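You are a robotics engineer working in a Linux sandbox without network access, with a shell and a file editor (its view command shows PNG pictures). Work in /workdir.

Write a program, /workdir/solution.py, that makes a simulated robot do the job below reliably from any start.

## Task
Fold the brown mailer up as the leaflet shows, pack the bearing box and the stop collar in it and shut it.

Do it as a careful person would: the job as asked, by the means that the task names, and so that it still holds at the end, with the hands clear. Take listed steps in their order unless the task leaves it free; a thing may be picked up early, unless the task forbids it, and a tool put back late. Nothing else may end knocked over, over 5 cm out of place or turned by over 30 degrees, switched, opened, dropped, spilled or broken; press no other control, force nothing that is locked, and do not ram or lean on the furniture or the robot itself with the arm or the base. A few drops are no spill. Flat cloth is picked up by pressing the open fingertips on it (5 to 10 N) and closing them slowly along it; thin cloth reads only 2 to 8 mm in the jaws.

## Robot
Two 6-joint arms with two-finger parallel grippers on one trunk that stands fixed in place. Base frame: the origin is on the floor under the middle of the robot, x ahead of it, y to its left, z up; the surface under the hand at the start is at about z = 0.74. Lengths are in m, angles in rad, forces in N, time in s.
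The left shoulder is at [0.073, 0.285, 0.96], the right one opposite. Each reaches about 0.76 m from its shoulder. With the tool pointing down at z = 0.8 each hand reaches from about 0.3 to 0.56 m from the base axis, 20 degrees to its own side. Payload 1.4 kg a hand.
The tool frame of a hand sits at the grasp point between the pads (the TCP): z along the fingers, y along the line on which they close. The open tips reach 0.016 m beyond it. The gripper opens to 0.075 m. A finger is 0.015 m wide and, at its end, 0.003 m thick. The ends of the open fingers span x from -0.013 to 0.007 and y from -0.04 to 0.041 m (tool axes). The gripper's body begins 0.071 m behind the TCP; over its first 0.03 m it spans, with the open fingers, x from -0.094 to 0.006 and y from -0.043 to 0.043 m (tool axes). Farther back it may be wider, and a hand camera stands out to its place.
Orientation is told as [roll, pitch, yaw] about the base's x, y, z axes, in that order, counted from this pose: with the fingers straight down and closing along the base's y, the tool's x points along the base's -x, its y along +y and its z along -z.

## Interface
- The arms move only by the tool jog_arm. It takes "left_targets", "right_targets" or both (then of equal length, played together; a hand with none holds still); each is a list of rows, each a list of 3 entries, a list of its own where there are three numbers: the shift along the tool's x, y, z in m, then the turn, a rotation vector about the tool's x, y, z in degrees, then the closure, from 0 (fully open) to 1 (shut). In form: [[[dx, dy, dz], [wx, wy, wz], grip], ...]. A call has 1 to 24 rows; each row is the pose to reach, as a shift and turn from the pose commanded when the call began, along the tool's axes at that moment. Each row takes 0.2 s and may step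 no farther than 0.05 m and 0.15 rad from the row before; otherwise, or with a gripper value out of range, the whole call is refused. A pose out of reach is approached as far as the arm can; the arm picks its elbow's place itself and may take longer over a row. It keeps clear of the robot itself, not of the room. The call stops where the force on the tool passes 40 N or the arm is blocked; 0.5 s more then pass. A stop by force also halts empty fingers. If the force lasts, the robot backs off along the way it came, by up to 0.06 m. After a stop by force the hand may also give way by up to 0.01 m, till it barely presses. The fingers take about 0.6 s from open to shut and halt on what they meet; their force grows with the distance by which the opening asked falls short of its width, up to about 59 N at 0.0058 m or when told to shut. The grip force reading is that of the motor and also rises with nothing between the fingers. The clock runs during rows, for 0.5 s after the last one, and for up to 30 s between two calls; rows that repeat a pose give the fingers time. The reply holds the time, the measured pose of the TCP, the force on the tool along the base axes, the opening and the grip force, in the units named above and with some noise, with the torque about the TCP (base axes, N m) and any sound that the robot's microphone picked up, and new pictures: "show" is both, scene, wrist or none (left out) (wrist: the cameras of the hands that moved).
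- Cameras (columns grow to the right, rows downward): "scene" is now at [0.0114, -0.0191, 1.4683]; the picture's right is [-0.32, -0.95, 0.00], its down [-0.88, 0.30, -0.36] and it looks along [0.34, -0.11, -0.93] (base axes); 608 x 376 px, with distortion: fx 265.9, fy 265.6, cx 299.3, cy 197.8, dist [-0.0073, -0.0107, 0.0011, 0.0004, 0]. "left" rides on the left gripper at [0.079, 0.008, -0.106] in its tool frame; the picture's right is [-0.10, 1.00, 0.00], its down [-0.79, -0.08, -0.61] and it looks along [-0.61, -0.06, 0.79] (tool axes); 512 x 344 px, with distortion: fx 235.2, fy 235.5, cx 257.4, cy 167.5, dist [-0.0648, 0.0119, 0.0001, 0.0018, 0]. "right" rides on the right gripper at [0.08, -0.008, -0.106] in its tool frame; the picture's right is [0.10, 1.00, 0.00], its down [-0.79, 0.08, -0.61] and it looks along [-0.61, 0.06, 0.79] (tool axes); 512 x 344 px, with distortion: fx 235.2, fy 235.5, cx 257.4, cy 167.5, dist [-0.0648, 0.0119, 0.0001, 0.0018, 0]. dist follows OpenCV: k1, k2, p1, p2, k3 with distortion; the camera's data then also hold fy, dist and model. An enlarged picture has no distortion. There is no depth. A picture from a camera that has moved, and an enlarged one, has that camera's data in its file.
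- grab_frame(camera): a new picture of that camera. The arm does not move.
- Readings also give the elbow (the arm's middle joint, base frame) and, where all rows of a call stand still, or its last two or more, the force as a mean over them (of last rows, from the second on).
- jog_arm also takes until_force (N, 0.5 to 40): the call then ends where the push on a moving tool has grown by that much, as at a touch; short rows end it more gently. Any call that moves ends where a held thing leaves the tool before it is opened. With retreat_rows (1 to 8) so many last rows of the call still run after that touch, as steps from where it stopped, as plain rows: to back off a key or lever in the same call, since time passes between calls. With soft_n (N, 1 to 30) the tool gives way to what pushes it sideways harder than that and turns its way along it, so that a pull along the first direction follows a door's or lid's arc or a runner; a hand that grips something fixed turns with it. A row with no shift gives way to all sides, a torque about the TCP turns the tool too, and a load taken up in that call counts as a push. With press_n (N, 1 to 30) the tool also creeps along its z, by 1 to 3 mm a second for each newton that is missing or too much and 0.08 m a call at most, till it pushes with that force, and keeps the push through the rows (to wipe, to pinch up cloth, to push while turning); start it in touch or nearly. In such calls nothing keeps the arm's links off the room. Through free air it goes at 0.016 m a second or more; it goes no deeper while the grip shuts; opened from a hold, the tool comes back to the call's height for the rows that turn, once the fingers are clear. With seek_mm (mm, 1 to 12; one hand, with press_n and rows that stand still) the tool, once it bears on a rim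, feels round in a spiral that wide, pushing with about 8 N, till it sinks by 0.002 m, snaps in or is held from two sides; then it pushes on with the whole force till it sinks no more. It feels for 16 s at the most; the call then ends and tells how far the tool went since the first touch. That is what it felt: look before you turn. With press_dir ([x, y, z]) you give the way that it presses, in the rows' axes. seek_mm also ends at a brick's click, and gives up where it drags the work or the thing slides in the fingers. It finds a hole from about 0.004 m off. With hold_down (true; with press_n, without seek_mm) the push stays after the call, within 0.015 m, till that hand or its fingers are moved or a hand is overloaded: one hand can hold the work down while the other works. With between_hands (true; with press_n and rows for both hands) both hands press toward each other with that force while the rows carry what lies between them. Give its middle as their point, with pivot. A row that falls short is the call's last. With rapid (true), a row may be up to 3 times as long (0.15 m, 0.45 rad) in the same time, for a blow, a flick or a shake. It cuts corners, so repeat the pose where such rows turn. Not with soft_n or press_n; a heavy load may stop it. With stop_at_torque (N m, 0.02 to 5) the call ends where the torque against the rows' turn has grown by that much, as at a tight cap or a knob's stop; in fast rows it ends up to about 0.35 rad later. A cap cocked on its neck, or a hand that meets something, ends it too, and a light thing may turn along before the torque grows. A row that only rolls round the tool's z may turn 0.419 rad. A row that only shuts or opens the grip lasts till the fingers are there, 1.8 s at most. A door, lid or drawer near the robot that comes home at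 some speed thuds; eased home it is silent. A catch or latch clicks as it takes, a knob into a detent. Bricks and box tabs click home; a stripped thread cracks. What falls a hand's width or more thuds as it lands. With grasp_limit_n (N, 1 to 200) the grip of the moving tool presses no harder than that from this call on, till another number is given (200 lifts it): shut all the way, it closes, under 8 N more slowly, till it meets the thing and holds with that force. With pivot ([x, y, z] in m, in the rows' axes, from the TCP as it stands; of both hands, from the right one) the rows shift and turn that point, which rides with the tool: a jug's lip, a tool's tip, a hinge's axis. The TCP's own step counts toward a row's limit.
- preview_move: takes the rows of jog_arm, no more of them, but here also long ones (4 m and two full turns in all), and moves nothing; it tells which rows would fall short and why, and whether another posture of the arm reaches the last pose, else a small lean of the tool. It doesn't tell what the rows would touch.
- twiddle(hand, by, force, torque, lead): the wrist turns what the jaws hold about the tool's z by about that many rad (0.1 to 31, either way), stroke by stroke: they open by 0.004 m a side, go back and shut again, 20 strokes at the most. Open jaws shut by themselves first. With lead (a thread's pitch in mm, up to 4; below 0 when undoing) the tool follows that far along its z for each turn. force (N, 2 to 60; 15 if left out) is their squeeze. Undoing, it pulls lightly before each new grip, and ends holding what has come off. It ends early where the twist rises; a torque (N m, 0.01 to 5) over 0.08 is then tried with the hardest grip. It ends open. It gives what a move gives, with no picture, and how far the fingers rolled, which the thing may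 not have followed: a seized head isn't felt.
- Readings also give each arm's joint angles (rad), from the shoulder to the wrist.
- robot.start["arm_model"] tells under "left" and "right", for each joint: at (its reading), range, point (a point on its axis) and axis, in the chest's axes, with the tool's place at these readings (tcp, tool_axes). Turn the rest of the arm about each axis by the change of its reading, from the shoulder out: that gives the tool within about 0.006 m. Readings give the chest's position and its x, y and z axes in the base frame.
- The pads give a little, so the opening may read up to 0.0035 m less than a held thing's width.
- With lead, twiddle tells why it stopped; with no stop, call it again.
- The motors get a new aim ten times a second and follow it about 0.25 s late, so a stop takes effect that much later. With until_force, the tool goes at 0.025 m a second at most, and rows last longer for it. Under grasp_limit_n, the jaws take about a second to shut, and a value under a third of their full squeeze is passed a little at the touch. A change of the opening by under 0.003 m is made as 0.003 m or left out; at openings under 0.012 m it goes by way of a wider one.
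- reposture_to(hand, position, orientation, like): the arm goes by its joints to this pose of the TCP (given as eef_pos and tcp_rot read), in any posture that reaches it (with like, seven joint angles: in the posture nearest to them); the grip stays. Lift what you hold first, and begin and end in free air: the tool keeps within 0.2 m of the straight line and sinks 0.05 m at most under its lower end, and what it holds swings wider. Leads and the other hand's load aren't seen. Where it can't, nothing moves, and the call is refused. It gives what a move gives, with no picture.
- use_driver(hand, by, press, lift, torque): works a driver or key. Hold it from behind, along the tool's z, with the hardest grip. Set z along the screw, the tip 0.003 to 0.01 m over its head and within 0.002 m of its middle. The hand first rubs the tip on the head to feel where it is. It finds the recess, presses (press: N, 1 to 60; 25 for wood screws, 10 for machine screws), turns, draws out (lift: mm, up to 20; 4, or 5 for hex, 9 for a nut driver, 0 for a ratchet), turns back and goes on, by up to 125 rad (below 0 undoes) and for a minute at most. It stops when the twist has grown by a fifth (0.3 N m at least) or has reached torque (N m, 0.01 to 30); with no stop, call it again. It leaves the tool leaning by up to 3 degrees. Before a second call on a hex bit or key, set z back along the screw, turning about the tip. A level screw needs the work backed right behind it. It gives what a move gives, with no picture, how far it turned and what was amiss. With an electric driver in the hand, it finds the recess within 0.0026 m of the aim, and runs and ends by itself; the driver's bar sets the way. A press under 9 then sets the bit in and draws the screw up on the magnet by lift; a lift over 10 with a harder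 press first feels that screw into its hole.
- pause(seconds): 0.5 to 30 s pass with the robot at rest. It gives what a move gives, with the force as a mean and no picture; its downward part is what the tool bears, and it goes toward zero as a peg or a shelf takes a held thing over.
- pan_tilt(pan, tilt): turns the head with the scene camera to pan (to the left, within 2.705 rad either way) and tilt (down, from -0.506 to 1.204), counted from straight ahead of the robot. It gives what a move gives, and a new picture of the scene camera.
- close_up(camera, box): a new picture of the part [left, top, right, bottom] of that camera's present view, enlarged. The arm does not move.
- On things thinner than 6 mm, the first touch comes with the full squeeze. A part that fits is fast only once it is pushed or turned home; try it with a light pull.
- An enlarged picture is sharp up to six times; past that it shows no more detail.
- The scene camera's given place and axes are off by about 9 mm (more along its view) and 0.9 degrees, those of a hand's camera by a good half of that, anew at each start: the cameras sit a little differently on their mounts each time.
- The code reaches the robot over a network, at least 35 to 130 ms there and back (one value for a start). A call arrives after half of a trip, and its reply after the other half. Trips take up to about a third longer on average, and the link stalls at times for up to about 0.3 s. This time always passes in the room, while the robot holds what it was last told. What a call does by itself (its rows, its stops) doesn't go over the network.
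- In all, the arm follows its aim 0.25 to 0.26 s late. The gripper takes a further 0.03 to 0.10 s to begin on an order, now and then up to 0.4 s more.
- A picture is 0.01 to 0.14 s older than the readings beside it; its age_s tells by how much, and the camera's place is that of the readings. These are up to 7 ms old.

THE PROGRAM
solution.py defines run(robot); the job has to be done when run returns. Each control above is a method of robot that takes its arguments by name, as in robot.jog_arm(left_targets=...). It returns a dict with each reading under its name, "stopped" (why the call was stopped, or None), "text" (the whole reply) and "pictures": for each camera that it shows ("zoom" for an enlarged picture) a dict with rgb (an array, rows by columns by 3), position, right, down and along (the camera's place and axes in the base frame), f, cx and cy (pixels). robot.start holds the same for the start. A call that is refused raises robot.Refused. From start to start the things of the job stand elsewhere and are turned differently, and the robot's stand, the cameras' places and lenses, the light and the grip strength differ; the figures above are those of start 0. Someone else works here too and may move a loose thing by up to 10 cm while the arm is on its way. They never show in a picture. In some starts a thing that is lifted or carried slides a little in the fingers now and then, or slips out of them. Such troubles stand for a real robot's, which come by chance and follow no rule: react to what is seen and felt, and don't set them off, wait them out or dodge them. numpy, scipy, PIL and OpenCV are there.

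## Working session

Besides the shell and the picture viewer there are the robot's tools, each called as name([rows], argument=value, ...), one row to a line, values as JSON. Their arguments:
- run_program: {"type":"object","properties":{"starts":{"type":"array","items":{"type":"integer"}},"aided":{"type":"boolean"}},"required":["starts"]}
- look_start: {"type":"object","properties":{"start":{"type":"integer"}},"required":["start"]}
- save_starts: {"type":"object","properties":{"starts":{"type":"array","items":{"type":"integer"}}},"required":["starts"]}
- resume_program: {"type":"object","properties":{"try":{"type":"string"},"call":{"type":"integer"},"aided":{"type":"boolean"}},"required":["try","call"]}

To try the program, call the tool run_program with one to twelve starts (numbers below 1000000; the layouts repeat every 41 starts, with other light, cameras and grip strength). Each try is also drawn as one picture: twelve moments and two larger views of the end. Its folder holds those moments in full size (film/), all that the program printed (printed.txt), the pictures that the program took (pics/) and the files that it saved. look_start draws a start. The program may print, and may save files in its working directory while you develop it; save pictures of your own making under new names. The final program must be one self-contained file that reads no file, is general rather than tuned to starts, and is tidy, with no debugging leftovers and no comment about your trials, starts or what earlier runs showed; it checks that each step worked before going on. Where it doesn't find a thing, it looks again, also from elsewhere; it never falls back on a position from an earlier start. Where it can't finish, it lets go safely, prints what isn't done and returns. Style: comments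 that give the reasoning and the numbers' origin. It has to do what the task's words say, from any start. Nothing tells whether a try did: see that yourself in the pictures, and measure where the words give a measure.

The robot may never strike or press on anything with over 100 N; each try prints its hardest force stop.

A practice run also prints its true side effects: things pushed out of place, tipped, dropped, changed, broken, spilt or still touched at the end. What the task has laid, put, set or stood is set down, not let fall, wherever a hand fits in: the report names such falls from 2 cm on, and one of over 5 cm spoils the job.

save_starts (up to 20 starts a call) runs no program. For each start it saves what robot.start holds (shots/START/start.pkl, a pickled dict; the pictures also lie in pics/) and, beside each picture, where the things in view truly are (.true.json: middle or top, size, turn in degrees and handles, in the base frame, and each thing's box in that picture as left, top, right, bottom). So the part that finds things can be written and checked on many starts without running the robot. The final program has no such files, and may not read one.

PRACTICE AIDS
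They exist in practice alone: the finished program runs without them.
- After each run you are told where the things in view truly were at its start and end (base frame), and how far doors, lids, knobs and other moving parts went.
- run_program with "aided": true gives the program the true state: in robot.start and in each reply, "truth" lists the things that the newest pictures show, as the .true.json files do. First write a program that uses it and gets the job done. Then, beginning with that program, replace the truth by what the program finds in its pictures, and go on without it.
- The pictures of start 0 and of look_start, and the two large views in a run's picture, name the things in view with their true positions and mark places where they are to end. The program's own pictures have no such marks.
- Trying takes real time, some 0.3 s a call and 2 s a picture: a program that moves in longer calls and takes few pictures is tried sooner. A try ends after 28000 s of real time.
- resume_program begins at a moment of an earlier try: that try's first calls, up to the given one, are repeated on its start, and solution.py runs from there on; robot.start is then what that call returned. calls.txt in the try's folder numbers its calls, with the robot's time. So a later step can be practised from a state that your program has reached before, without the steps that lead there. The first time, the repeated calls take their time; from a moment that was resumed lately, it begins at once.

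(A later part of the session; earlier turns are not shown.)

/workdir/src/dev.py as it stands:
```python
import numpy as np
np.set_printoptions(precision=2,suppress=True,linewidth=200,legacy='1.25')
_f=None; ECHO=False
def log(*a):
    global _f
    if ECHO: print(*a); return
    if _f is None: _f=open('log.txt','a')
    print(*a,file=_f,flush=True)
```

```bash
cd /workdir && cat src/a_geom.py src/b_arm.py src/c_mailer.py
```

```text
from dev import log  #DEV
import cv2
import numpy as np
from scipy.optimize import least_squares
from scipy.spatial.transform import Rotation

TABLE = 740.0                       # height of the bench top in the base frame
SIDE = {'left': 1, 'right': -1}     # sign of each shoulder's y in the base frame
UP = np.array([0.0, 0.0, 1.0])


class Failed(Exception):
    """A step did not work out and cannot be repeated with any hope."""


# ---------------------------------------------------------------- geometry

def vec(*v):
    return np.array(v, float)


def unit(v):
    return np.asarray(v, float) / np.linalg.norm(v)


def sin(deg):
    return np.sin(np.radians(deg))


def cos(deg):
    return np.cos(np.radians(deg))


def wrap(deg):
    return (deg + 180) % 360 - 180


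def turn(axis, deg):
    """Rotation about axis 0, 1 or 2."""
    i, j = (axis + 1) % 3, (axis + 2) % 3
    R = np.eye(3)
    R[i, i] = R[j, j] = cos(deg)
    R[j, i] = sin(deg)
    R[i, j] = -R[j, i]
    return R


def rot(v):
    return Rotation.from_rotvec(v, degrees=True).as_matrix()


def rotvec(R):
    return Rotation.from_matrix(R).as_rotvec(degrees=True)


def pose(R=np.eye(3), p=(0, 0, 0)):
    T = np.eye(4)
    T[:3, :3], T[:3, 3] = R, p
    return T


def inverse(T):
    return pose(T[:3, :3].T, -T[:3, :3].T @ T[:3, 3])


def apply(T, points):
    return np.asarray(points, float) @ T[:3, :3].T + T[:3, 3]


def nudge(v):
    """Pose of a small shift v[:3] and turn v[3:6]."""
    return pose(rot(v[3:6]), v[:3])


def as_nudge(T):
    return np.r_[T[:3, 3], rotvec(T[:3, :3])]


def on_table(place):
    """Pose of a thing that lies on the bench at place = (x, y, yaw)."""
    return pose(turn(2, place[2]), (place[0], place[1], TABLE))


def block(xs, ys, zs):
    return np.array([(x, y, z) for x in xs for y in ys for z in zs], float)
from a_geom import *  #DEV


# ---------------------------------------------------------------- the arms

# Link lengths and joint ranges are those of robot.start["arm_model"].
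JOINT_AXES = (2, 1, 1, 1, 0, 2)
LINKS = np.array([(20, 0, 0), (0, 0, 264), (-60, 0, 245), (0, 0, 74), (0, 0, 0), (44, 0, 166.3)])
JOINT_LOW = vec(-148, -88, 2, -88, -88, -118)
JOINT_HIGH = vec(148, 118, 175, 88, 88, 118)
TOOL_DOWN = np.diag([-1.0, 1.0, -1.0])     # roll, pitch and yaw count from here
OPENING = 75.0
TIP = 16.0                                 # the fingertips lie this far beyond the TCP

# Give of the joints in rad per N m, measured by pressing on the bench: the motors'
# springs, which the readings show, and the gears behind them, which they do not.
MOTOR_GIVE = 1 / vec(80, 80, 80, 10, 10, 10)
GEAR_GIVE = vec(0.0005, 0.0005, 0.002, 0.01, 0.015, 0.02)

# What is calibrated for an arm, with its usual value and spread: six joint zeros,
# shift and tilt of the shoulder, shift and tilt of the hand camera on its mount.
ARM_USUAL = np.r_[np.zeros(6), 0, 0, -4, 0, -1.1, 0, np.zeros(6)]
ARM_SPREAD = vec(1.2, 1.2, 1.7, 2.3, 1.7, 1.5, 9, 4, 5, 0.3, 0.6, 0.3, 4, 4, 4, 0.4, 0.4, 0.4)


class Arm:
    """Kinematics of one arm, and the link between its readings and its true pose."""

    def __init__(self, name):
        self.name = name
        self.shoulder = vec(60, 300 * SIDE[name], 960)
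        self.errors = ARM_USUAL.copy()

    def joints(self, reply):
        """The six real joints out of the seven that are read, the same way round on both arms."""
        j, s = np.degrees(reply[self.name + '_joint angles']), -SIDE[self.name]
        return vec(s * j[0], j[1], j[3], j[4], s * (j[5] - 90), s * j[6])

    def chain(self, q):
        """Tool pose, and a point on each joint's axis with that axis."""
        p, R, points, axes = self.shoulder, np.eye(3), [], []
        for axis, angle, link in zip(JOINT_AXES, q, LINKS):
            points.append(p)
            axes.append(R[:, axis])
            R = R @ turn(axis, angle)
            p = p + R @ link
        return pose(R, p), np.array(points), np.array(axes)

    def solve(self, T):
        """Joint angles for a tool pose, and how many degrees are left to the nearest limit."""
        wrist = apply(T, -LINKS[5]) - self.shoulder
        swing = np.degrees(np.arctan2(wrist[1], wrist[0]))
        M = turn(2, -swing) @ T[:3, :3]
        pitch = np.degrees(np.arctan2(M[0, 2], M[2, 2])) % 360
        out = np.hypot(*wrist[:2]) - LINKS[0, 0] - LINKS[3, 2] * sin(pitch)
        up = wrist[2] - LINKS[3, 2] * cos(pitch)
        a, b = LINKS[1, 2], np.linalg.norm(LINKS[2])
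        stretch = (out ** 2 + up ** 2 - a ** 2 - b ** 2) / (2 * a * b)
        bend = np.degrees(np.arccos(np.clip(stretch, -1, 1)))
        lean = np.degrees(np.arctan2(out, up) - np.arctan2(b * sin(bend), a + b * cos(bend)))
        elbow = bend + np.degrees(np.arctan2(-LINKS[2, 0], LINKS[2, 2]))
        q = vec(swing, lean, elbow, wrap(pitch - lean - elbow),
                np.degrees(np.arcsin(np.clip(-M[1, 2], -1, 1))), np.degrees(np.arctan2(M[1, 0], M[1, 1])))
        straight = bend - 15 - 100 * max(abs(stretch) - 1, 0)    # a straight elbow is a limit too
        return q, min((q - JOINT_LOW).min(), (JOINT_HIGH - q).min(), straight)

    def mounting(self, errors):
        return pose(p=self.shoulder) @ nudge(errors[6:12]) @ pose(p=-self.shoulder)

    def torques(self, q, point, force):
        _, points, axes = self.chain(q)
        return np.cross(axes, point - points) @ force / 1000

    def true_pose(self, q, errors=None, load=None):
        """Where the tool truly is at the readings q, with the force load on its tip."""
        errors = self.errors if errors is None else errors
        if load is not None:
            q = q + np.degrees(GEAR_GIVE * self.torques(q, apply(self.chain(q)[0], TIP * UP), load))
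        return self.mounting(errors) @ self.chain(q + errors[:6])[0]

    def margin(self, T):
        return self.solve(self.aim(T))[1] if self.solve(T)[1] > -5 else self.solve(T)[1]

    def aim(self, T, point=None, force=None):
        """The pose to command so that the tool truly stands at T and pushes with force at point."""
        q = self.solve(inverse(self.mounting(self.errors)) @ T)[0]
        if force is not None:
            q = q + np.degrees((MOTOR_GIVE + GEAR_GIVE) * self.torques(q, point, force))
        return self.chain(q - self.errors[:6])[0]

    def solids(self, q, width):
        """Hand and links as convex point sets in the base frame, a little oversize."""
        T, points, _ = self.chain(q + self.errors[:6])
        parts = [apply(T, part) for part in hand_solids(width)]
        for a, b, r in ((1, 2, 55), (2, 3, 50), (3, 4, 42)):
            cube = block((-r, r), (-r, r), (-r, r))
            parts.append(np.vstack([points[a] + cube, points[b] + cube]))
        return [apply(self.mounting(self.errors), part) for part in parts]


def hand_solids(width):
    """Fingers, rail, body and camera in tool axes, measured in pictures of the hand."""
    parts = []
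    for s in (1, -1):
        # sections of a finger: height, its back edge and its thickness; the front edge is straight
        cuts = [block((back, 6), (s * width / 2, s * (width / 2 + thick)), (z,))
                for z, back, thick in ((16, -6, 2.5), (0, -21, 5.5), (-14, -32, 7.5), (-50, -62, 26), (-64, -94, 26))]
        parts += [np.vstack(pair) for pair in zip(cuts, cuts[1:])]
    return parts + [block((-94, 6), (-46, 46), (-87, -62)), block((-74, -14), (-30, 30), (-190, -87)),
                    block((-14, 70), (-12, 12), (-133, -113)), block((62, 100), (-25, 25), (-135, -95))]


SHELF = block((-200, 168), (-450, 450), (895, 922))     # the plate that carries the arms
from b_arm import *  #DEV


# ---------------------------------------------------------------- the mailer

def arc(x, y, radius, start, end, count):
    return [(x + radius * cos(a), y + radius * sin(a)) for a in np.linspace(start, end, count)]


def mirrored(half):
    return half + [(-x, y) for x, y in half[::-1]]


# The die cut, measured in enlarged pictures of the flat blank. The mailer frame has its
# origin under the middle of the base, x to the right, y toward the lid and z up.
CARD = 3.0
WALL_Y = 56.5       # creases of the front and back wall
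WALL = 63.0         # height of all walls
EAR_X, EAR = 90.0, 51.0
SIDE_X = 93.3       # crease of an outer side wall
INNER_X, INNER = 163.0, 60.0
LID_Y, WING_X, TUCK_Y = 119.5, 82.0, 229.2


def cut_panels():
    """name: (parent, point on its crease, direction in which it lies from there, outline)"""
    panels = {
        'base': (None, (0, 0), (0, 0), mirrored([(SIDE_X, -WALL_Y), (SIDE_X, WALL_Y)])),
        'front': ('base', (0, -WALL_Y), (0, -1),
                  mirrored([(EAR_X, -WALL_Y), (EAR_X, -119)] + arc(0, -119, 11, 0, 75, 4))),
        'back': ('base', (0, WALL_Y), (0, 1), mirrored([(EAR_X, WALL_Y), (EAR_X, LID_Y)])),
        'lid': ('back', (0, LID_Y), (0, 1), mirrored([(WING_X, LID_Y), (WING_X, TUCK_Y)])),
        'tuck': ('lid', (0, TUCK_Y), (0, 1), mirrored([(76.5, TUCK_Y)] + arc(56.5, 266, 20, 0, 90, 5)))}
    ear = [(90, 59.5), (137, 59.5), (141, 63), (141, 103), (117, 116.5), (90, 117.5)]
    inner = [(163, 53.5), (223, 50.5), (223, 40), (226, 38), (226, 20), (223, 18)]
    for s, side in ((1, 'right '), (-1, 'left ')):
        for name, parent, x, outline in (
                ('back ear', 'back', EAR_X, ear),
                ('front ear', 'front', EAR_X, [(x, -y) for x, y in ear]),
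                ('outer', 'base', SIDE_X, [(93.3, -57.5), (156.3, -57.5), (156.3, 57.5), (93.3, 57.5)]),
                ('top', side + 'outer', SIDE_X + WALL, [(156.3, -57.5), (163, -57.5), (163, 57.5), (156.3, 57.5)]),
                ('inner', side + 'top', INNER_X, inner + [(x, -y) for x, y in inner[::-1]]),
                ('wing', 'lid', WING_X, [(82, 123), (90, 123), (106, 130), (122, 144), (131, 157), (134.5, 168),
                                         (134.5, 205), (82, 222.5)])):
            panels[side + name] = (parent, (s * x, 0), (s, 0), [(s * x, y) for x, y in outline])
    return panels


PANELS = cut_panels()


def panel_poses(angles):
    """For each panel, the pose that takes its flat outline to the mailer frame.

    The creases lie in the middle of the card, which is z = 0 of the flat outline."""
    poses = {}
    for name, (parent, crease, way, _) in PANELS.items():
        if parent is None:
            poses[name] = pose(p=CARD / 2 * UP)
            continue
        angle, crease = angles.get(name, 0), vec(*crease, 0)
        R = turn(1, -angle * way[0]) if way[0] else turn(0, angle * way[1])
        poses[name] = poses[parent] @ pose(R, crease - R @ crease)
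    return poses


def edge_samples(outline, step=7):
    """Points along an outline, with the outward normal at each."""
    corners = np.array(outline, float)
    following = np.roll(corners, -1, 0)
    hand = np.sign(np.sum(corners[:, 0] * following[:, 1] - corners[:, 1] * following[:, 0]))
    points, normals = [], []
    for a, b in zip(corners, following):
        count = int(round(np.linalg.norm(b - a) / step))
        along = unit(b - a)
        points += [(*(a + (b - a) * (i + 0.5) / count), 0) for i in range(count)]
        normals += [(hand * along[1], -hand * along[0], 0)] * count
    return np.array(points), np.array(normals)


def dense_outline(outline, step=25):
    """The outline in short pieces, which stay straight enough under a lens's distortion."""
    corners = [vec(x, y, 0) for x, y in outline]
    return np.vstack([np.linspace(a, b, int(np.linalg.norm(b - a) / step) + 1, endpoint=False)
                      for a, b in zip(corners, corners[1:] + corners[:1])])


EDGES = {name: edge_samples(panel[3]) for name, panel in PANELS.items()}
RINGS = {name: dense_outline(panel[3]) for name, panel in PANELS.items()}
```

```bash
cd /workdir && cat src/d_vision.py src/e_calib.py
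```

```text
from c_mailer import *  #DEV


# ---------------------------------------------------------------- pictures

class Picture:
    """A picture with its lens, the pose that the robot tells for it, and what the robot hides."""

    def __init__(self, data):
        self.rgb = data['rgb'].astype(np.float32)
        self.size = self.rgb.shape[:2]
        self.focal = vec(data['f'], data.get('fy') or data['f'])
        self.centre = vec(data['cx'], data['cy'])
        self.lens = np.array(data['dist'] if data.get('dist') is not None else np.zeros(5), float)
        axes = Rotation.from_matrix(np.column_stack([data['right'], data['down'], data['along']]))
        self.told = pose(axes.as_matrix(), 1000 * np.asarray(data['position']))
        self.pose = self.told
        self.hidden = np.zeros(self.size, np.uint8)
        # Red less blue tells card from bench, robot and leaflet, and mixes linearly at an edge.
        self.brown = cv2.GaussianBlur(self.rgb[..., 0] - self.rgb[..., 2], (0, 0), 0.6)

    def pixels(self, points):
        """Projects points given in the camera's axes; those far out of view stay just outside."""
        xy = points[:, :2] / np.maximum(points[:, 2:], 5)
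        xy /= np.maximum(np.linalg.norm(xy, axis=1, keepdims=True) / 1.8, 1)
        (x, y), (k1, k2, p1, p2, k3) = xy.T, self.lens
        r = x * x + y * y
        skew = np.column_stack([2 * p1 * x * y + p2 * (r + 2 * x * x), p1 * (r + 2 * y * y) + 2 * p2 * x * y])
        return self.centre + self.focal * (xy * (1 + k1 * r + k2 * r * r + k3 * r ** 3)[:, None] + skew)

    def project(self, points):
        return self.pixels(apply(inverse(self.pose), points))

    def lookup(self, image, pixels, outside):
        i = np.round(pixels).astype(int)
        inside = (i >= 3).all(1) & (i[:, 0] < self.size[1] - 3) & (i[:, 1] < self.size[0] - 3)
        return np.where(inside, image[np.clip(i[:, 1], 0, self.size[0] - 1),
                                      np.clip(i[:, 0], 0, self.size[1] - 1)], outside)

    def hide(self, solids, margin):
        """Marks where these parts of the robot stand in the picture."""
        self.hidden[:] = 0
        for solid in solids:
            points = apply(inverse(self.pose), solid)
            if points[:, 2].min() > 15:
                cv2.fillConvexPoly(self.hidden, cv2.convexHull(self.pixels(points).astype(np.int32)), 1)
        self.hidden = cv2.dilate(self.hidden, np.ones((2 * margin + 1, 2 * margin + 1), np.uint8))

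    def from_above(self, grid, height):
        """Colours at the grid's cells on a level plane, and which of them are in sight."""
        pixels = self.project(np.column_stack([grid.points, np.full(len(grid.points), TABLE + height)]))
        seen = self.lookup(self.hidden, pixels, 1).reshape(grid.shape) == 0
        pixels = pixels.astype(np.float32).reshape(*grid.shape, 2)
        return cv2.remap(cv2.GaussianBlur(self.rgb, (0, 0), 0.6), pixels, None, cv2.INTER_LINEAR), seen


class Grid:
    """Cells on the bench; the first index runs along the base's x, the second along its y."""

    def __init__(self, low, high, step):
        self.low, self.step = np.asarray(low, float), step
        x, y = np.meshgrid(*(np.arange(a, b, step) for a, b in zip(low, high)), indexing='ij')
        self.shape, self.points = x.shape, np.column_stack([x.ravel(), y.ravel()])

    def point(self, index):
        return self.low + self.step * np.asarray(index)

    def index(self, point):
        return (np.asarray(point)[..., :2] - self.low) / self.step

    def fill(self, outlines):
        mask = np.zeros(self.shape, np.uint8)
        for outline in outlines:
            cv2.fillPoly(mask, [np.round(8 * self.index(outline)[:, ::-1]).astype(np.int32)], 1, shift=3)
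        return mask


def warmth(rgb):
    """About 0.2 for card, 0.4 for brass, 0 for grey things and -0.4 for the bearing box's blue."""
    return (rgb[..., 0] - rgb[..., 2]) / (rgb.sum(-1) + 15)


def footprint(place, angles):
    """Outlines of all panels as seen from straight above."""
    return [apply(on_table(place) @ T, RINGS[name]) for name, T in panel_poses(angles).items()]


def match_blank(picture, centre, reach, yaws):
    """Best place of the flat blank within reach of centre, and the share of it that is seen brown."""
    step, radius = 4, 310
    grid = Grid(centre - reach - radius, centre + reach + radius + 1, step)
    rgb, seen = picture.from_above(grid, CARD)
    votes = np.where(warmth(rgb) > 0.08, 1, -0.5).astype(np.float32) * seen
    stencil, best = Grid((-radius, -radius), (radius + 1, radius + 1), step), (-1, None)
    for yaw in yaws:
        mask = stencil.fill(footprint((0, 0, yaw), {}))
        weights = 2 * mask.astype(np.float32) - cv2.dilate(mask, np.ones((9, 9), np.uint8))
        scores = cv2.matchTemplate(votes, weights, cv2.TM_CCORR) / mask.sum()
        if scores.max() > best[0]:
            best = scores.max(), vec(*grid.point(np.unravel_index(scores.argmax(), scores.shape)) + radius, yaw)
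    return best[1], best[0]


def card_silhouette(picture, poses):
    """Points of the card that should stand against the background: (panel, points, picture normals)."""
    cover = np.zeros(picture.size, np.uint8)
    for name, T in poses.items():
        for z in (-CARD / 2, 0, CARD / 2):
            ring = picture.pixels(apply(T, RINGS[name] + z * UP))
            cv2.fillPoly(cover, [np.round(8 * ring).astype(np.int32)], 1, shift=3)
    found = []
    for name, T in poses.items():
        points, outward = EDGES[name]
        normals = picture_normals(picture, T, points, outward, UP)
        across = picture.pixels(apply(T, points + UP)) - picture.pixels(apply(T, points))
        points = points + CARD / 2 * np.sign(np.sum(across * normals, 1))[:, None] * UP    # the face that sticks out
        pixels = picture.pixels(apply(T, points))
        free = (apply(T, points)[:, 2] > 30) & (picture.lookup(picture.hidden, pixels, 1) == 0)
        for ahead in (2.5, 4):
            free &= picture.lookup(cover, pixels + ahead * normals, 1) == 0
        found.append((name, points[free], normals[free]))
    return found


def picture_normals(picture, T, points, outward, face):
    """Unit normals in the picture of edges that lie in a face."""
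    here = picture.pixels(apply(T, points))
    along = picture.pixels(apply(T, points + np.cross(outward, face))) - here
    normals = along[:, ::-1] * (1, -1) / (np.linalg.norm(along, axis=1, keepdims=True) + 1e-9)
    return normals * np.sign(np.sum((picture.pixels(apply(T, points + outward)) - here) * normals, 1))[:, None]


# Outer edge and end of an open finger, as (y, z) in the plane x = 6 that faces the hand camera.
FINGER_EDGE = [(37.5, 15), (39.9, 15), (42, 6), (44.8, -14), (57, -40)]


def finger_silhouette(picture, poses):
    """Like card_silhouette for the open fingers; the card is behind them, so the normals point in."""
    points, outward = [], []
    for a, b in zip(FINGER_EDGE, FINGER_EDGE[1:]):
        a, b = vec(6, *a), vec(6, *b)
        for share in np.linspace(0.25, 0.75, 3):
            points += [a + share * (b - a), (a + share * (b - a)) * (1, -1, 1)]
            outward += [np.cross((1, 0, 0), unit(b - a)), np.cross((1, 0, 0), unit(b - a)) * (1, -1, 1)]
    points = np.array(points)
    return [('hand', points, -picture_normals(picture, poses['hand'], points, np.array(outward), (1, 0, 0)))]


def seek_edges(picture, pixels, normals, reach):
    """How far along each normal the brown falls off most steeply; nan where it does not."""
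    steps = np.arange(-reach - 1.5, reach + 1.6, 0.5)
    line = pixels[:, None] + steps[None, :, None] * normals[:, None]
    along = (normals[:, ::-1] * (-1, 1))[:, None]
    profile = sum(cv2.remap(picture.brown, (line + k * along).astype(np.float32), None, cv2.INTER_LINEAR,
                            borderMode=cv2.BORDER_REPLICATE) for k in (-1, 0, 1)) / 3
    fall, steps = profile[:, :-4] - profile[:, 4:], steps[2:-2]
    best = np.clip(np.argmax(fall * (1 - 0.3 * (steps / reach) ** 2), 1), 1, len(steps) - 2)
    a, b, c = (fall[np.arange(len(fall)), best + k] for k in (-1, 0, 1))
    offset = steps[best] + 0.25 * np.clip((a - c) / np.minimum(a - 2 * b + c, -1e-6), -2, 2)
    return np.where((b > 6) & (abs(offset) < reach), offset, np.nan)    # 6 is well over the grain


class EdgeFit:
    """Moves a model until its silhouette lies on the brown edges of the pictures.

    model(x) gives, for each picture, the poses of its parts in that camera's axes. The search
    narrows from round to round, and edges far from the model count less and less."""

    def __init__(self, pictures, model, start, spread, reaches, silhouette=card_silhouette):
        start, spread = np.array(start, float), np.array(spread, float)
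        self.x, self.weight = start.copy(), np.zeros((len(start), len(start)))
        self.hits, self.samples = {}, {}
        for reach in reaches:
            edges, self.samples = [], {}
            for k, (picture, poses) in enumerate(zip(pictures, model(self.x))):
                for name, points, normals in silhouette(picture, poses):
                    self.samples[name] = self.samples.get(name, 0) + len(points)
                    if len(points):
                        pixels = picture.pixels(apply(poses[name], points))
                        offset = seek_edges(picture, pixels, normals, reach)
                        ok = np.isfinite(offset)
                        edges.append((k, name, points[ok], (pixels + offset[:, None] * normals)[ok], normals[ok]))
            if not sum(len(edge[2]) for edge in edges):
                return

            def misses(x):
                poses = model(x)
                return [np.sum((pictures[k].pixels(apply(poses[k][name], points)) - pixels) * normals, 1)
                        for k, name, points, pixels, normals in edges]

            miss, step, scale = np.concatenate(misses(self.x)), np.zeros(len(start)), max(reach / 4, 0.5)
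            slopes = np.column_stack([(np.concatenate(misses(self.x + 0.01 * d)) - miss) / 0.01
                                      for d in np.diag(spread)])
            for _ in range(6):
                trust = 0.5 / scale ** 2 / (1 + ((miss + slopes @ step) / scale) ** 2) ** 2
                weight = slopes.T @ (slopes * trust[:, None])
                step = -np.linalg.solve(weight + np.eye(len(start)),
                                        slopes.T @ (trust * miss) + (self.x - start) / spread)
            self.x, self.weight = self.x + step * spread, weight / np.outer(spread, spread)
        for edge, miss in zip(edges, misses(self.x)):
            self.hits[edge[1]] = self.hits.get(edge[1], 0) + int(np.sum(abs(miss) < 1.5))

    def count(self, names=None):
        return sum(self.hits.get(name, 0) for name in names or self.hits)

    def share(self, names=None):
        """Share of the expected edge points that were found where the model has them."""
        return self.count(names) / max(sum(self.samples.get(name, 0) for name in names or self.samples), 1)

    def whitener(self, floor):
        """Matrix that turns an error in x into units of its uncertainty, which is at least floor."""
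        loose = np.linalg.inv(self.weight + 1e-4 * np.eye(len(self.x)))
        return np.linalg.cholesky(np.linalg.inv(loose + np.diag(np.square(floor)))).T
from d_vision import *  #DEV


# ---------------------------------------------------------------- calibration

SCENE_SPREAD = vec(7, 7, 8, 0.7, 0.7, 0.7)      # the scene camera's stated 9 mm and 0.9 degrees
SIGHT_FLOOR = vec(0.5, 0.5, 0.5, 0.1, 0.1, 0.1)  # play in the joints, which no model removes


class Calibration:
    """Finds the errors of both arms and all cameras from views of the flat blank.

    The blank is a target of known shape, so each view gives the camera's pose over it. The
    fingers in the same view give the camera's pose on the hand. All views together, with the
    errors' usual spread, fix one frame in which arms and cameras agree to a millimetre or two."""

    def __init__(self, arms):
        self.arms, self.scene = arms, np.zeros(6)
        self.places, self.sights, self.mounts = [], [], []

    def camera(self, picture, scene=None, errors=None):
        """True pose of the camera that took the picture."""
        if picture.arm is None:
            return picture.told @ nudge(self.scene if scene is None else scene)
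        errors = picture.arm.errors if errors is None else errors[picture.arm.name]
        return picture.arm.true_pose(picture.joints, errors) @ picture.mount @ nudge(errors[12:])

    def add(self, picture):
        """Takes in a view of the blank at the newest place; tells whether it was of use."""
        place = self.places[-1]
        seen_at, _ = match_blank(picture, place[:2], 48, place[2] + np.arange(-6, 7, 2))
        flat, best = panel_poses({}), None
        for guess in (seen_at, place):
            camera = inverse(on_table(guess)) @ picture.pose
            for reaches in ((14, 9, 5), (5, 3, 2, 2)):
                fit = EdgeFit([picture], lambda x: [{n: inverse(camera @ nudge(x)) @ T for n, T in flat.items()}],
                              np.zeros(6), (15, 15, 15, 3, 3, 3), reaches)
                camera = camera @ nudge(fit.x)
            if best is None or fit.count() > best[0].count():
                best = fit, camera
            if fit.share() > 0.85:
                break
        fit, camera = best
        log('sight', picture.arm and picture.arm.name, fit.count(), round(fit.share(), 2))  #DEV
        if fit.count() < 50 or fit.share() < 0.65:
            return False
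        self.sights.append((picture, len(self.places) - 1, camera, fit.whitener(SIGHT_FLOOR)))
        if picture.arm is not None:
            fit = EdgeFit([picture], lambda x: [{'hand': inverse(picture.mount @ nudge(x))}],
                          picture.arm.errors[12:], ARM_SPREAD[12:], (14, 8, 4, 2), finger_silhouette)
            log('  fingers', fit.count(), fit.x.round(1))  #DEV
            if fit.count() >= 18:
                self.mounts.append((picture.arm.name, fit.x, fit.whitener((1, 1, 1, 0.1, 0.1, 0.1))))
        self.adjust()
        return True

    def adjust(self):
        usual = np.concatenate([np.zeros(6), ARM_USUAL, ARM_USUAL] + self.places)
        spread = np.concatenate([SCENE_SPREAD, ARM_SPREAD, ARM_SPREAD] + [vec(100, 100, 20)] * len(self.places))

        def split(z):
            x = usual + z * spread
            return x[:6], {'left': x[6:24], 'right': x[24:42]}, list(x[42:].reshape(-1, 3))

        def misfit(z):
            scene, errors, places = split(z)
            return np.concatenate(
                [white @ as_nudge(inverse(on_table(places[k]) @ camera) @ self.camera(picture, scene, errors))
                 for picture, k, camera, white in self.sights]
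                + [white @ (errors[name][12:] - mount) for name, mount, white in self.mounts] + [z])

        now = np.concatenate([self.scene, self.arms['left'].errors, self.arms['right'].errors] + self.places)
        result = least_squares(misfit, (now - usual) / spread, loss='soft_l1', f_scale=2, max_nfev=6)
        self.scene, errors, self.places = split(result.x)
        self.cost = result.cost  #DEV
        for name, arm in self.arms.items():
            arm.errors = errors[name]
```

```bash
cd /workdir && cat src/f_rig.py src/g_job.py src/dev.py plan.py p1.py solution.py rr mont.py
```

```text
from e_calib import *  #DEV
import pickle  #DEV


# ---------------------------------------------------------------- moving and looking

# Moves are written in a frame that lies on the bench, mostly the mailer's. AHEAD is the
# frame of a mailer that squarely faces the robot: x to the robot's right, y away from it.
AHEAD = -90.0
UPRIGHT = turn(2, -AHEAD) @ TOOL_DOWN      # fingers down, closing along x, camera toward -y


def attitude(lean_x, lean_y, roll):
    """An upright hand, rolled about the vertical and then leant over toward +x and +y."""
    return rot((-lean_y, lean_x, 0)) @ turn(2, roll) @ UPRIGHT


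def attitude_of(R):
    back = -R[:, 2]
    lean = back[:2] * np.degrees(np.arccos(np.clip(back[2], -1, 1))) / (np.linalg.norm(back[:2]) + 1e-9)
    camera = rot((-lean[1], lean[0], 0)).T @ R[:, 0]
    return vec(*lean, np.degrees(np.arctan2(camera[0], -camera[1])))


class Way:
    """A waypoint in the base frame, kept as numbers that may be interpolated.

    point is where the tip of one finger's pad (finger = 1 or -1, along the tool's y) or the
    middle between both tips (0) is to be, and force is what it is to exert there."""

    def __init__(self, numbers):
        self.numbers = numbers
        self.point, self.force = numbers[0:3], numbers[3:6]
        self.width, self.offset = numbers[9], vec(0, numbers[10], TIP)
        R = turn(2, AHEAD) @ attitude(*numbers[6:9])
        self.pose = pose(R, self.point - R @ self.offset)

    @staticmethod
    def at(place, point, lean, width=0, finger=0, force=(0, 0, 0)):
        """From a point, lean (x, y, roll) and force given in the frame at place."""
        frame, extra = on_table(place), wrap(place[2] - AHEAD)
        lean = turn(2, extra) @ vec(*lean) + extra * UP
        return Way(np.r_[apply(frame, point), frame[:3, :3] @ force, lean, width, finger * width / 2])

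    def toward(self, other, share):
        return Way(self.numbers + share * (other.numbers - self.numbers))

    def but(self, point=None, force=None, width=None):
        numbers = self.numbers.copy()
        for part, value in ((slice(0, 3), point), (slice(3, 6), force)):
            if value is not None:
                numbers[part] = value
        if width is not None:
            numbers[9:] = width, numbers[10] * width / max(self.width, 1e-6)
        return Way(numbers)


class Rig:
    """The robot, with moves through true waypoints and pictures with true poses."""

    def __init__(self, robot):
        self.robot, self.reply = robot, robot.start
        self.arms = {hand: Arm(hand) for hand in SIDE}
        self.calibration = Calibration(self.arms)
        self.commanded, self.way, self.sounds = {}, {}, []
        self.calls, self.truth = 0, {}  #DEV
        for hand in SIDE:
            self.take_pose(hand)

    def call(self, name, **arguments):
        self.calls += 1  #DEV
        reply = getattr(self.robot, name)(**arguments)
        if 'left_joint angles' in reply:
            self.reply = reply
        self.note(name, reply)  #DEV
        return reply

    def joints(self, hand):
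        return self.arms[hand].joints(self.reply)

    def width(self, hand):
        return 1000 * self.reply[hand + '_grip_width']

    def load(self, hand):
        """Force on the tool along the base axes."""
        return np.array(self.reply.get(hand + '_mean force', self.reply[hand + '_contact_force']), float)

    def tool(self, hand):
        return self.arms[hand].true_pose(self.joints(hand), load=self.load(hand))

    def point(self, hand):
        """Where the point of the present waypoint has truly got to."""
        return apply(self.tool(hand), self.way[hand].offset)

    def take_pose(self, hand):
        """Goes on from where the arm stands, as the robot does after a stop."""
        T, width = self.arms[hand].true_pose(self.joints(hand)), self.width(hand)
        old = self.way.get(hand)
        offset = old.offset if old else TIP * UP
        self.commanded[hand] = self.arms[hand].chain(self.joints(hand))[0]
        self.way[hand] = Way(np.r_[apply(T, offset), 0, 0, 0, attitude_of(turn(2, -AHEAD) @ T[:3, :3]),
                                   old.width if old else width, offset[1]])

    def aim(self, hand, way):
        return self.arms[hand].aim(way.pose, way.point, way.force)

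    def go(self, paths, step=45, settle=0, **options):
        """Plays {hand: waypoints} together, step mm in each row of 0.2 s; tells whether it got through."""
        paths = {hand: path if isinstance(path, list) else [path] for hand, path in paths.items()}
        rows, now = [], {hand: self.way[hand] for hand in paths}
        for i in range(max(map(len, paths.values()))):
            goal = {hand: path[min(i, len(path) - 1)] for hand, path in paths.items()}
            count = 1
            for hand in paths:
                before = self.aim(hand, now[hand]) if rows else self.commanded[hand]
                change = as_nudge(inverse(before) @ self.aim(hand, goal[hand]))
                # 8 degrees keep a row within the 0.15 rad that it may turn
                count = max(count, np.linalg.norm(change[:3]) / step, np.linalg.norm(change[3:]) / 8)
            count = int(np.ceil(count - 0.01))
            rows += [{hand: now[hand].toward(goal[hand], (k + 1) / count) for hand in paths} for k in range(count)]
            now = goal
        return self.play(rows + rows[-1:] * settle, **options)

    def play(self, rows, **options):
        """Sends rows of waypoints, split where one would step too far, 24 to a call."""
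        hands, steps = list(rows[0]), []
        before = {hand: self.commanded[hand] for hand in hands}
        for row in rows:
            change = {hand: as_nudge(inverse(before[hand]) @ self.aim(hand, row[hand])) for hand in hands}
            count = int(max(max(np.linalg.norm(c[:3]) / 49, np.linalg.norm(c[3:]) / 8.5) for c in change.values())) + 1
            steps += [(row, {hand: before[hand] @ nudge(change[hand] * (k + 1) / count) for hand in hands})
                      for k in range(count)]
            before = steps[-1][1]
        self.check(rows)  #DEV
        for first in range(0, len(steps), 24):
            chunk, targets = steps[first:first + 24], {}
            for hand in hands:
                shifts = [as_nudge(inverse(self.commanded[hand]) @ poses[hand]) for _, poses in chunk]
                targets[hand + '_targets'] = [
                    [(shift[:3] / 1000).tolist(), shift[3:].tolist(), float(np.clip(1 - row[hand].width / OPENING, 0, 1))]
                    for shift, (row, _) in zip(shifts, chunk)]
                self.way[hand], self.commanded[hand] = chunk[-1][0][hand], chunk[-1][1][hand]
            if self.call('jog_arm', **targets, **options)['stopped']:
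                for hand in hands:
                    self.take_pose(hand)
                return False
        return True

    def reachable(self, hand, way):
        """Whether the arm has joint range to spare there and the hand stays off the shelf."""
        arm = self.arms[hand]
        corners = apply(way.pose, np.vstack(hand_solids(way.width)))
        outside = np.maximum(np.maximum(SHELF.min(0) - corners, corners - SHELF.max(0)), 0)
        return arm.margin(way.pose) > 3 and np.linalg.norm(outside, axis=1).min() > 20

    def picture(self, data, hand=None):
        """A picture with its true pose and the robot's own parts marked."""
        picture = Picture(data)
        picture.arm = self.arms.get(hand)
        if hand:
            picture.joints = self.joints(hand)
            picture.mount = inverse(picture.arm.chain(picture.joints)[0]) @ picture.told
        picture.pose = self.calibration.camera(picture)
        solids = [SHELF]
        for name, arm in self.arms.items():
            solids += arm.solids(self.joints(name), self.width(name))
        picture.hide(solids, 6 if hand else int(picture.focal[0] / 130))
        self.pictures = getattr(self, 'pictures', [])[-3:] + [picture]  #DEV
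        return picture

    def hand_picture(self, hand):
        return self.picture(self.call('grab_frame', camera=hand)['pictures'][hand], hand)

    def scene_picture(self):
        """The head looks straight ahead and as far down as it can, and is never moved again."""
        self.overview = self.picture(self.call('pan_tilt', pan=0.0, tilt=1.2)['pictures']['scene'])
        return self.overview

    def close_up(self, points):
        """An enlarged part of the scene camera's view that holds these points."""
        pixels = self.overview.project(points)
        middle, half = (pixels.max(0) + pixels.min(0)) / 2, (pixels.max(0) - pixels.min(0)) / 2 + 6
        size = vec(*self.overview.size[::-1]) - 1
        half = np.minimum(max(half / size) * size, size / 2)
        middle = np.clip(middle, half, size - half)
        box = [int(round(v)) for v in (*(middle - half), *(middle + half))]
        return self.picture(self.call('close_up', camera='scene', box=box)['pictures']['zoom'])
    #DEV<
    def note(self, name, reply):
        for t in reply.get('truth') or []: self.truth[t['name'].replace('brown mailer ','')]=t
        self.fresh=[t['name'].replace('brown mailer ','') for t in reply.get('truth') or []]
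        if reply.get('stopped'): log('STOP',self.calls,reply['stopped'])
        for line in reply['text'].splitlines():
            if line and not line.startswith(('t:','left_','right_','chest','head','truth','{','[')) and not any(k in line for k in('picture','joints allow','taken','cx and cy')) and len(line)<400: log('  >',self.calls,line)
    def check(self, rows):
        for hand in rows[0]:
            m=min(self.arms[hand].margin(r[hand].pose) for r in rows)
            if m<2: log('REACH',self.calls+1,hand,round(m,1))
    #DEV>
from f_rig import *  #DEV


# ---------------------------------------------------------------- the job

class Job:
    def __init__(self, robot):
        self.rig = Rig(robot)
        self.place, self.angles = None, {}

    def rest(self, *hands, out=300):
        self.rig.go({hand: Way.at((0, 0, AHEAD), (-out * SIDE[hand], 340, 210), (0, 0, 0), OPENING) for hand in hands or SIDE})

    def find_mailer(self):
        rig = self.rig
        self.rest(out=420)
        picture = rig.scene_picture()
        place, share = match_blank(picture, vec(400, -50), 300, np.arange(-180, 180, 4))
        log('blank', place, share)
        self.place = place

    def calibrate(self, leans):
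        rig, calibration = self.rig, self.rig.calibration
        calibration.places.append(self.place)
        calibration.add(rig.close_up(np.vstack(footprint(self.place, {}))))
        spots = apply(on_table(self.place), [(0, y, 0) for y in range(0, 161, 20)])
        for hand in SIDE:
            s = -SIDE[hand]
            for (lean_x, lean_y, roll), height in leans:
                lean = (s * lean_x, lean_y, s * roll)
                sight = attitude(*lean) @ (-73, 0, 122)
                ways = [Way.at((*spot[:2], AHEAD), height * sight / sight[2], lean, OPENING) for spot in spots]
                ways = [way for way in ways if rig.reachable(hand, way)]
                if ways:
                    rig.go({hand: min(ways, key=lambda way: abs(way.point[0] - 400))}, settle=2)
                    calibration.add(rig.hand_picture(hand))
            self.rest(hand)
        self.place = calibration.places[-1]
        rig.overview.pose = calibration.camera(rig.overview)
        log('calibrated', calibration.cost, self.place, *('\n' + str(a.errors.round(1)) for a in rig.arms.values()))

    def locate(self, names=(), spread=15, angle_spread=20):
        rig = self.rig
        picture = rig.close_up(np.vstack(footprint(self.place, self.angles)))
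        camera = inverse(picture.pose)

        def model(x):
            frame = camera @ on_table(x[:3])
            return [{n: frame @ T for n, T in panel_poses({**self.angles, **dict(zip(names, x[3:]))}).items()}]
        fit = EdgeFit([picture], model, np.r_[self.place, [self.angles.get(n, 0) for n in names]],
                      [spread, spread, spread / 3] + [angle_spread] * len(names), (20, 14, 9, 5, 3, 2))
        log('locate', fit.x.round(1), 'moved', (fit.x[:3] - self.place).round(1), fit.count(), round(fit.share(), 2), self.true())
        self.place = fit.x[:3]
        self.angles.update(zip(names, fit.x[3:]))

    def slide(self, goal, press=6):
        rig, place = self.rig, self.place
        twist = wrap(goal[2] - place[2])
        def tip(hand, share, height, force=0):
            s = -SIDE[hand]
            centre = place[:2] + share * (goal[:2] - place[:2])
            return Way.at((*centre, AHEAD), turn(2, (share - 0.5) * twist) @ (75 * s, 0, height), (20 * s, -5, 45 * s), 0, 0, (0, 0, -force))
        rig.go({h: [tip(h, 0, 50), tip(h, 0, 12)] for h in SIDE})
        rig.go({h: [tip(h, 0, CARD - 1), tip(h, 0, CARD, press)] for h in SIDE}, step=8, settle=1)
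        self.st('down')
        rig.go({h: [tip(h, k, CARD, press) for k in np.linspace(0, 1, 6)[1:]] for h in SIDE}, step=20, settle=1)
        self.st('slid')
        rig.go({h: [rig.way[h].but(rig.point(h), (0, 0, 0)), rig.way[h].but(rig.point(h) + 50 * UP, (0, 0, 0))] for h in SIDE}, step=25)
        self.place = np.array(goal, float)
    #DEV<
    def true(self):
        T=self.rig.truth; ab=lambda n:''.join(w[0] for w in n.split()).upper() if ' ' in n else n
        if 'brown mailer' not in T: return ''
        m=T['brown mailer']
        return '| '+' '.join(f"{ab(n)}={T[n]['now']:.0f}" for n in sorted(self.rig.fresh) if 'now' in T[n] and abs(T[n]['now'])>0.6)+f" M{[round(1000*c) for c in m['centre']]} {m['yaw']}"+(f" tilt {m['tilt']}" if m['tilt'] else '')
    def st(self,tag,*hands):
        rig=self.rig; F=inverse(on_table(self.place))
        log(rig.calls,f"{rig.reply['t']:.0f}s",tag,*(f"{h[0]} {apply(F,rig.point(h)).round(1)} e{(F[:3,:3]@(rig.point(h)-rig.way[h].point)).round(0)} F{(F[:3,:3]@rig.load(h)).round(1)} w{rig.width(h):.1f}" for h in hands or SIDE),self.true())
    def save(self,tag=''):
        r=self.rig.robot; self.rig.robot=None; rep=self.rig.reply; self.rig.reply={k:v for k,v in rep.items() if k!='pictures'}
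        pickle.dump(self,open(f'state_{self.rig.calls}.pkl','wb')); self.rig.robot=r; log('SAVED',self.rig.calls,tag)
    @staticmethod
    def restore(robot,run,n):
        j=pickle.load(open(f'/workdir/runs/{run}/state_{n}.pkl','rb')); j.rig.robot=robot; return j
    #DEV>
import numpy as np
np.set_printoptions(precision=2,suppress=True,linewidth=200,legacy='1.25')
_f=None; ECHO=False
def log(*a):
    global _f
    if ECHO: print(*a); return
    if _f is None: _f=open('log.txt','a')
    print(*a,file=_f,flush=True)
import sys; sys.path.insert(0,'/workdir/src')
from f_rig import *
from scipy.ndimage import distance_transform_edt
from scipy.spatial import ConvexHull,cKDTree
def surf(S,d):
    H=ConvexHull(S); out=[]
    for t in H.simplices:
        a,b,c=S[t]; n=int(max(np.linalg.norm(b-a),np.linalg.norm(c-a),np.linalg.norm(c-b))/d*1.5)+1
        out+=[a+(b-a)*i/n+(c-a)*j/n for i in range(n+1) for j in range(n+1-i)]
    out=np.array(out); _,i=np.unique(np.round(out/d),axis=0,return_index=True); return out[i]
_H={}
def handpts(w):
    if w not in _H:
        S=hand_solids(w); _H[w]=np.vstack([surf(s,d) for s,d in zip(S,[4,4,6,8]*2+[9,14,10,10])]).astype(np.float32)
    return _H[w]
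def _fill(n):
    P=np.array(PANELS[n][3],np.float32); g=Grid(P.min(0),P.max(0)+1,2); m=g.fill([P]).ravel()>0
    return np.column_stack([g.points[m],np.zeros(m.sum())])
FILL={n:_fill(n) for n in PANELS}
LO=vec(-260,-200,-6); RES=3.; SH=(174,170,85)
def field(A,skip=(),extra=None):
    P=np.vstack([apply(T,FILL[n]) for n,T in panel_poses(A).items() if n not in skip]+([extra] if extra is not None else []))
    i=np.round((P-LO)/RES).astype(int); i=i[((i>=0)&(i<SH)).all(1)]; V=np.ones(SH,bool); V[tuple(i.T)]=False
    return (distance_transform_edt(V)*RES-1.5).astype(np.float32)
def vmargin(hand,Rs,ps):
    sh=vec(60,300*SIDE[hand],960); w=ps-Rs@LINKS[5]-sh; sw=np.arctan2(w[:,1],w[:,0]); c,s=np.cos(sw)[:,None],np.sin(sw)[:,None]
    M0=c*Rs[:,0]+s*Rs[:,1]; M1=-s*Rs[:,0]+c*Rs[:,1]; M2=Rs[:,2]; pit=np.arctan2(M0[:,2],M2[:,2])%(2*np.pi)
    u=np.hypot(w[:,0],w[:,1])-20-74*np.sin(pit); v=w[:,2]-74*np.cos(pit); a,b=264,np.hypot(60,245); st=(u*u+v*v-a*a-b*b)/(2*a*b); e=np.arccos(np.clip(st,-1,1))
    q2=np.arctan2(u,v)-np.arctan2(b*np.sin(e),a+b*np.cos(e)); q3=e+np.arctan2(60,245)
    q=np.degrees(np.column_stack([sw,q2,q3,pit-q2-q3,np.arcsin(np.clip(-M1[:,2],-1,1)),np.arctan2(M1[:,0],M1[:,1])])); q[:,3]=wrap(q[:,3])
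    m=np.minimum(np.minimum(q-JOINT_LOW,JOINT_HIGH-q).min(1),np.degrees(e)-15-100*np.maximum(abs(st)-1,0))
    wp=sh+np.column_stack([(u+20)*c[:,0],(u+20)*s[:,0],v])
    return m,wp,q
L=np.array([(x,y,r) for x in range(-90,91,10) for y in range(-90,91,10) if np.hypot(x,y)<=90 for r in range(-120,166,15)],float)
def mats(L): return np.array([attitude(*l) for l in L])
RL=mats(L)
def score(hand,places,Rs,pt,A,w=0,finger=0,skip=(),other=None,ok=None,leaflet=None,detail=False,F=None,t0=10):
    pt=vec(*pt); off=vec(0,finger*w/2,TIP); H=handpts(w)-off; t=np.linalg.norm(H,axis=1); H=H[t>t0]; wt=np.clip(t[t>t0]/50,0,1)
    S=np.full(len(Rs),-50.); mm=np.full(len(Rs),99.); WP=[]
    for pl in places:
        T=on_table(pl); m,wp,q=vmargin(hand,T[:3,:3]@Rs,apply(T,pt-Rs@off)); mm=np.minimum(mm,m); WP.append(wp)
    sel=(mm>-3)|detail
    if ok: sel&=ok(Rs)
    if not sel.any(): return S
    X=np.einsum('nij,kj->nki',Rs[sel].astype(np.float32),H.astype(np.float32))+pt.astype(np.float32)
    if F is None: F=field(A,skip)
    i=np.round((X-LO)/RES).astype(np.int16); ins=((i>=0)&(i<SH)).all(2); i=np.clip(i,0,np.array(SH)-1)
    parts={'card':(np.where(ins,F[i[...,0],i[...,1],i[...,2]],99)/wt).min(1),'table':(X[...,2]/wt).min(1),'ik':mm[sel]*2}
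    sh=np.full(sel.sum(),99.); Xs=X[:,::4]
    for pl,wp in zip(places,WP):
        Xw=apply(on_table(pl),Xs); d=lambda Y:np.linalg.norm(np.maximum(np.maximum(SHELF.min(0)-Y,Y-SHELF.max(0)),0),axis=-1)
        sh=np.minimum(sh,np.minimum(d(Xw).min(1)-12,d(wp[sel])-55)); parts['table']=np.minimum(parts['table'],wp[sel][:,2]-TABLE-50)
    parts['shelf']=sh
    if other is not None: parts['other']=cKDTree(other).query(Xs.reshape(-1,3),distance_upper_bound=70)[0].reshape(Xs.shape[:2]).min(1).clip(0,70)-15
    if leaflet: parts['leaflet']=(leaflet+.2*X[...,2]-X[...,1]).min(1)
    if detail: return {k:np.round(v).astype(int).tolist() for k,v in parts.items()}|{'q':q.round().astype(int).tolist()}
    S[sel]=np.min(list(parts.values()),0); return S
def held(pt,lean,w=0,finger=0): 
    R=attitude(*lean); return (handpts(w)-vec(0,finger*w/2,TIP))@R.T+vec(*pt)
def dp(hand,places,steps,cap=16,lam=.04,**k):
    Ss=[score(hand,places,RL,**{**k,**s}) for s in steps]; C=lambda S:np.maximum(cap-S,0)**2/10
    idx=[np.argsort(-S)[:900] for S in Ss]; idx=[i[S[i]>-50] if (S[i]>-50).any() else i for i,S in zip(idx,Ss)]; cost=C(Ss[0][idx[0]])+.002*np.abs(L[idx[0]]).sum(1); back=[]
    for a,b,S in zip(idx,idx[1:],Ss[1:]):
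        D=np.linalg.norm(L[b][:,None]-L[a][None],axis=2); M=cost[None]+lam*D+lam*D**2/15; back.append(M.argmin(1)); cost=M.min(1)+C(S[b])
    j=cost.argmin(); path=[j]
    for B in back[::-1]: j=B[j]; path.append(j)
    for s,S,i,j in zip(steps,Ss,idx,path[::-1]):
        d=score(hand,places,RL[i[j]][None],**{**k,**s,'ok':None},detail=True)
        print(np.round(s['pt']).astype(int),L[i[j]].astype(int),'score %.0f best %.0f'%(S[i[j]],S.max()),' '.join(f'{n}={v[0]}' for n,v in d.items()))
def on(name,A,x,y,z=0): return apply(panel_poses(A)[name],(x,y,z))
def nrm(name,A): return -panel_poses(A)[name][:3,2]
def show(hand,places,pt,A,lean,**k):
    d=score(hand,places,attitude(*lean)[None],pt,A,detail=True,**k); print(np.round(pt).astype(int),np.round(lean).astype(int),' '.join(f'{n}={v[0]}' for n,v in d.items()))
from plan import *
for pl in ([(390,0,-90)],[(340,0,-90)],[(390,0,-120)]):
    print(pl); st=[]
    for th in (45,60,90,120,160):
        A={'back':th}; n=nrm('back',A)
        st.append(dict(pt=on('back',A,72,108,-7),A=A,ok=lambda R,n=n:-R[:,:,2]@n>-.05))
    dp('right',pl,st)
import sys; sys.path.insert(0,'/workdir/src')
from g_job import *
def run(robot):
    j=Job.restore(robot,'017_start17',27); rig=j.rig; j.place=vec(382,-14,-99); j.locate()
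    h='right'
    def drag(pt,lean,w,N,d,tag,z=CARD):
        W=lambda p,F=0: Way.at(j.place,p,lean,w,0,(0,0,-F)); pt=vec(*pt,z)
        rig.go({h:[W(pt+50*UP),W(pt+12*UP)]}); rig.go({h:[W(pt-UP),W(pt,N)]},step=8,settle=1); j.st(tag,h)
        for k in (.5,1):
            rig.go({h:W(pt+k*vec(*d,0),N)},step=8,settle=2); j.st(' ',h)
        p=rig.point(h); rig.go({h:[rig.way[h].but(p,(0,0,0)),rig.way[h].but(p+50*UP,(0,0,0))]},step=25)
    drag((190,-100),(0,0,0),0,5,(70,0),'table closed',0)
    drag((10,30),(0,0,0),0,5,(-70,0),'closed'); j.rest(h); j.locate(spread=40)
    drag((0,30),(0,0,0),60,5,(70,0),'open'); j.rest(h); j.locate(spread=40)
    drag((10,30),(0,-25,0),60,5,(-70,0),'open lean back'); j.rest(h); j.locate(spread=40)
    drag((0,30),(25,0,0),0,5,(70,0),'closed lean out'); j.rest(h); j.locate(spread=40)
    def corner(goal,A,B,sq=2.5):
        place=j.place; A,B=vec(*A,0),vec(*B,0); u=unit(B-A)
        def tip(h,k,back,z,F):
            pl=place+k*(goal-place); p,d=(A,u) if h=='left' else (B,-u)
            return Way.at(pl,p-back*d+z*UP,(0,-10,0),0,0,F*d-(1.5 if z==0 else 0)*UP)
        rig.go({h:[tip(h,0,18,50,0),tip(h,0,18,10,0)] for h in SIDE})
        rig.go({h:[tip(h,0,18,0,0),tip(h,0,0,0,sq)] for h in SIDE},step=8,settle=1); j.st('in')
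        rig.go({h:[tip(h,k,0,0,sq) for k in np.linspace(0,1,6)[1:]] for h in SIDE},step=15,settle=2); j.place=goal; j.st('slid')
        rig.go({h:[tip(h,1,12,2,0),tip(h,1,18,50,0)] for h in SIDE},step=20); j.rest(); j.locate()
    corner(vec(370,0,-125),(-146,-63),(146,63))
    corner(vec(390,0,-90),(-146,-63),(146,63))
    j.save()
#!/bin/bash
# rr [nlines] [nruns]: log of the newest run(s)
for d in $(ls -dt /workdir/runs/*/ | head -${2:-1} | sort); do echo $d; tr -s ' ' < $d/log.txt | sed 's/\[ /[/g; s/ \]/]/g; s/\. / /g; s/\.\]/]/g' | grep -v -E "${X:-^NOTHING}" | tail -${1:-60}; done; date +%d.%H:%M
#!/usr/bin/env python3
"""mont.py cols scale files... -> v/m.png"""
import sys,cv2,numpy as np,os
cols=int(sys.argv[1]); sc=float(sys.argv[2]); fs=sys.argv[3:]
ims=[]
for f in fs:
    im=cv2.imread(f)
    if im is None: print('missing',f); continue
    if os.environ.get('G'): im=(255*(im/255.)**float(os.environ['G'])).astype(np.uint8)
    im=cv2.resize(im,None,fx=sc,fy=sc,interpolation=cv2.INTER_AREA if sc<1 else cv2.INTER_CUBIC)
    cv2.putText(im,os.path.basename(f)[:-4],(3,14),0,0.45,(0,255,255),1); ims.append(im)
H=max(i.shape[0] for i in ims); W=max(i.shape[1] for i in ims)
rows=(len(ims)+cols-1)//cols
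out=np.zeros((rows*H,cols*W,3),np.uint8)
for k,i in enumerate(ims): out[k//cols*H:k//cols*H+i.shape[0],k%cols*W:k%cols*W+i.shape[1]]=i
cv2.imwrite('/workdir/v/m.png',out)
```

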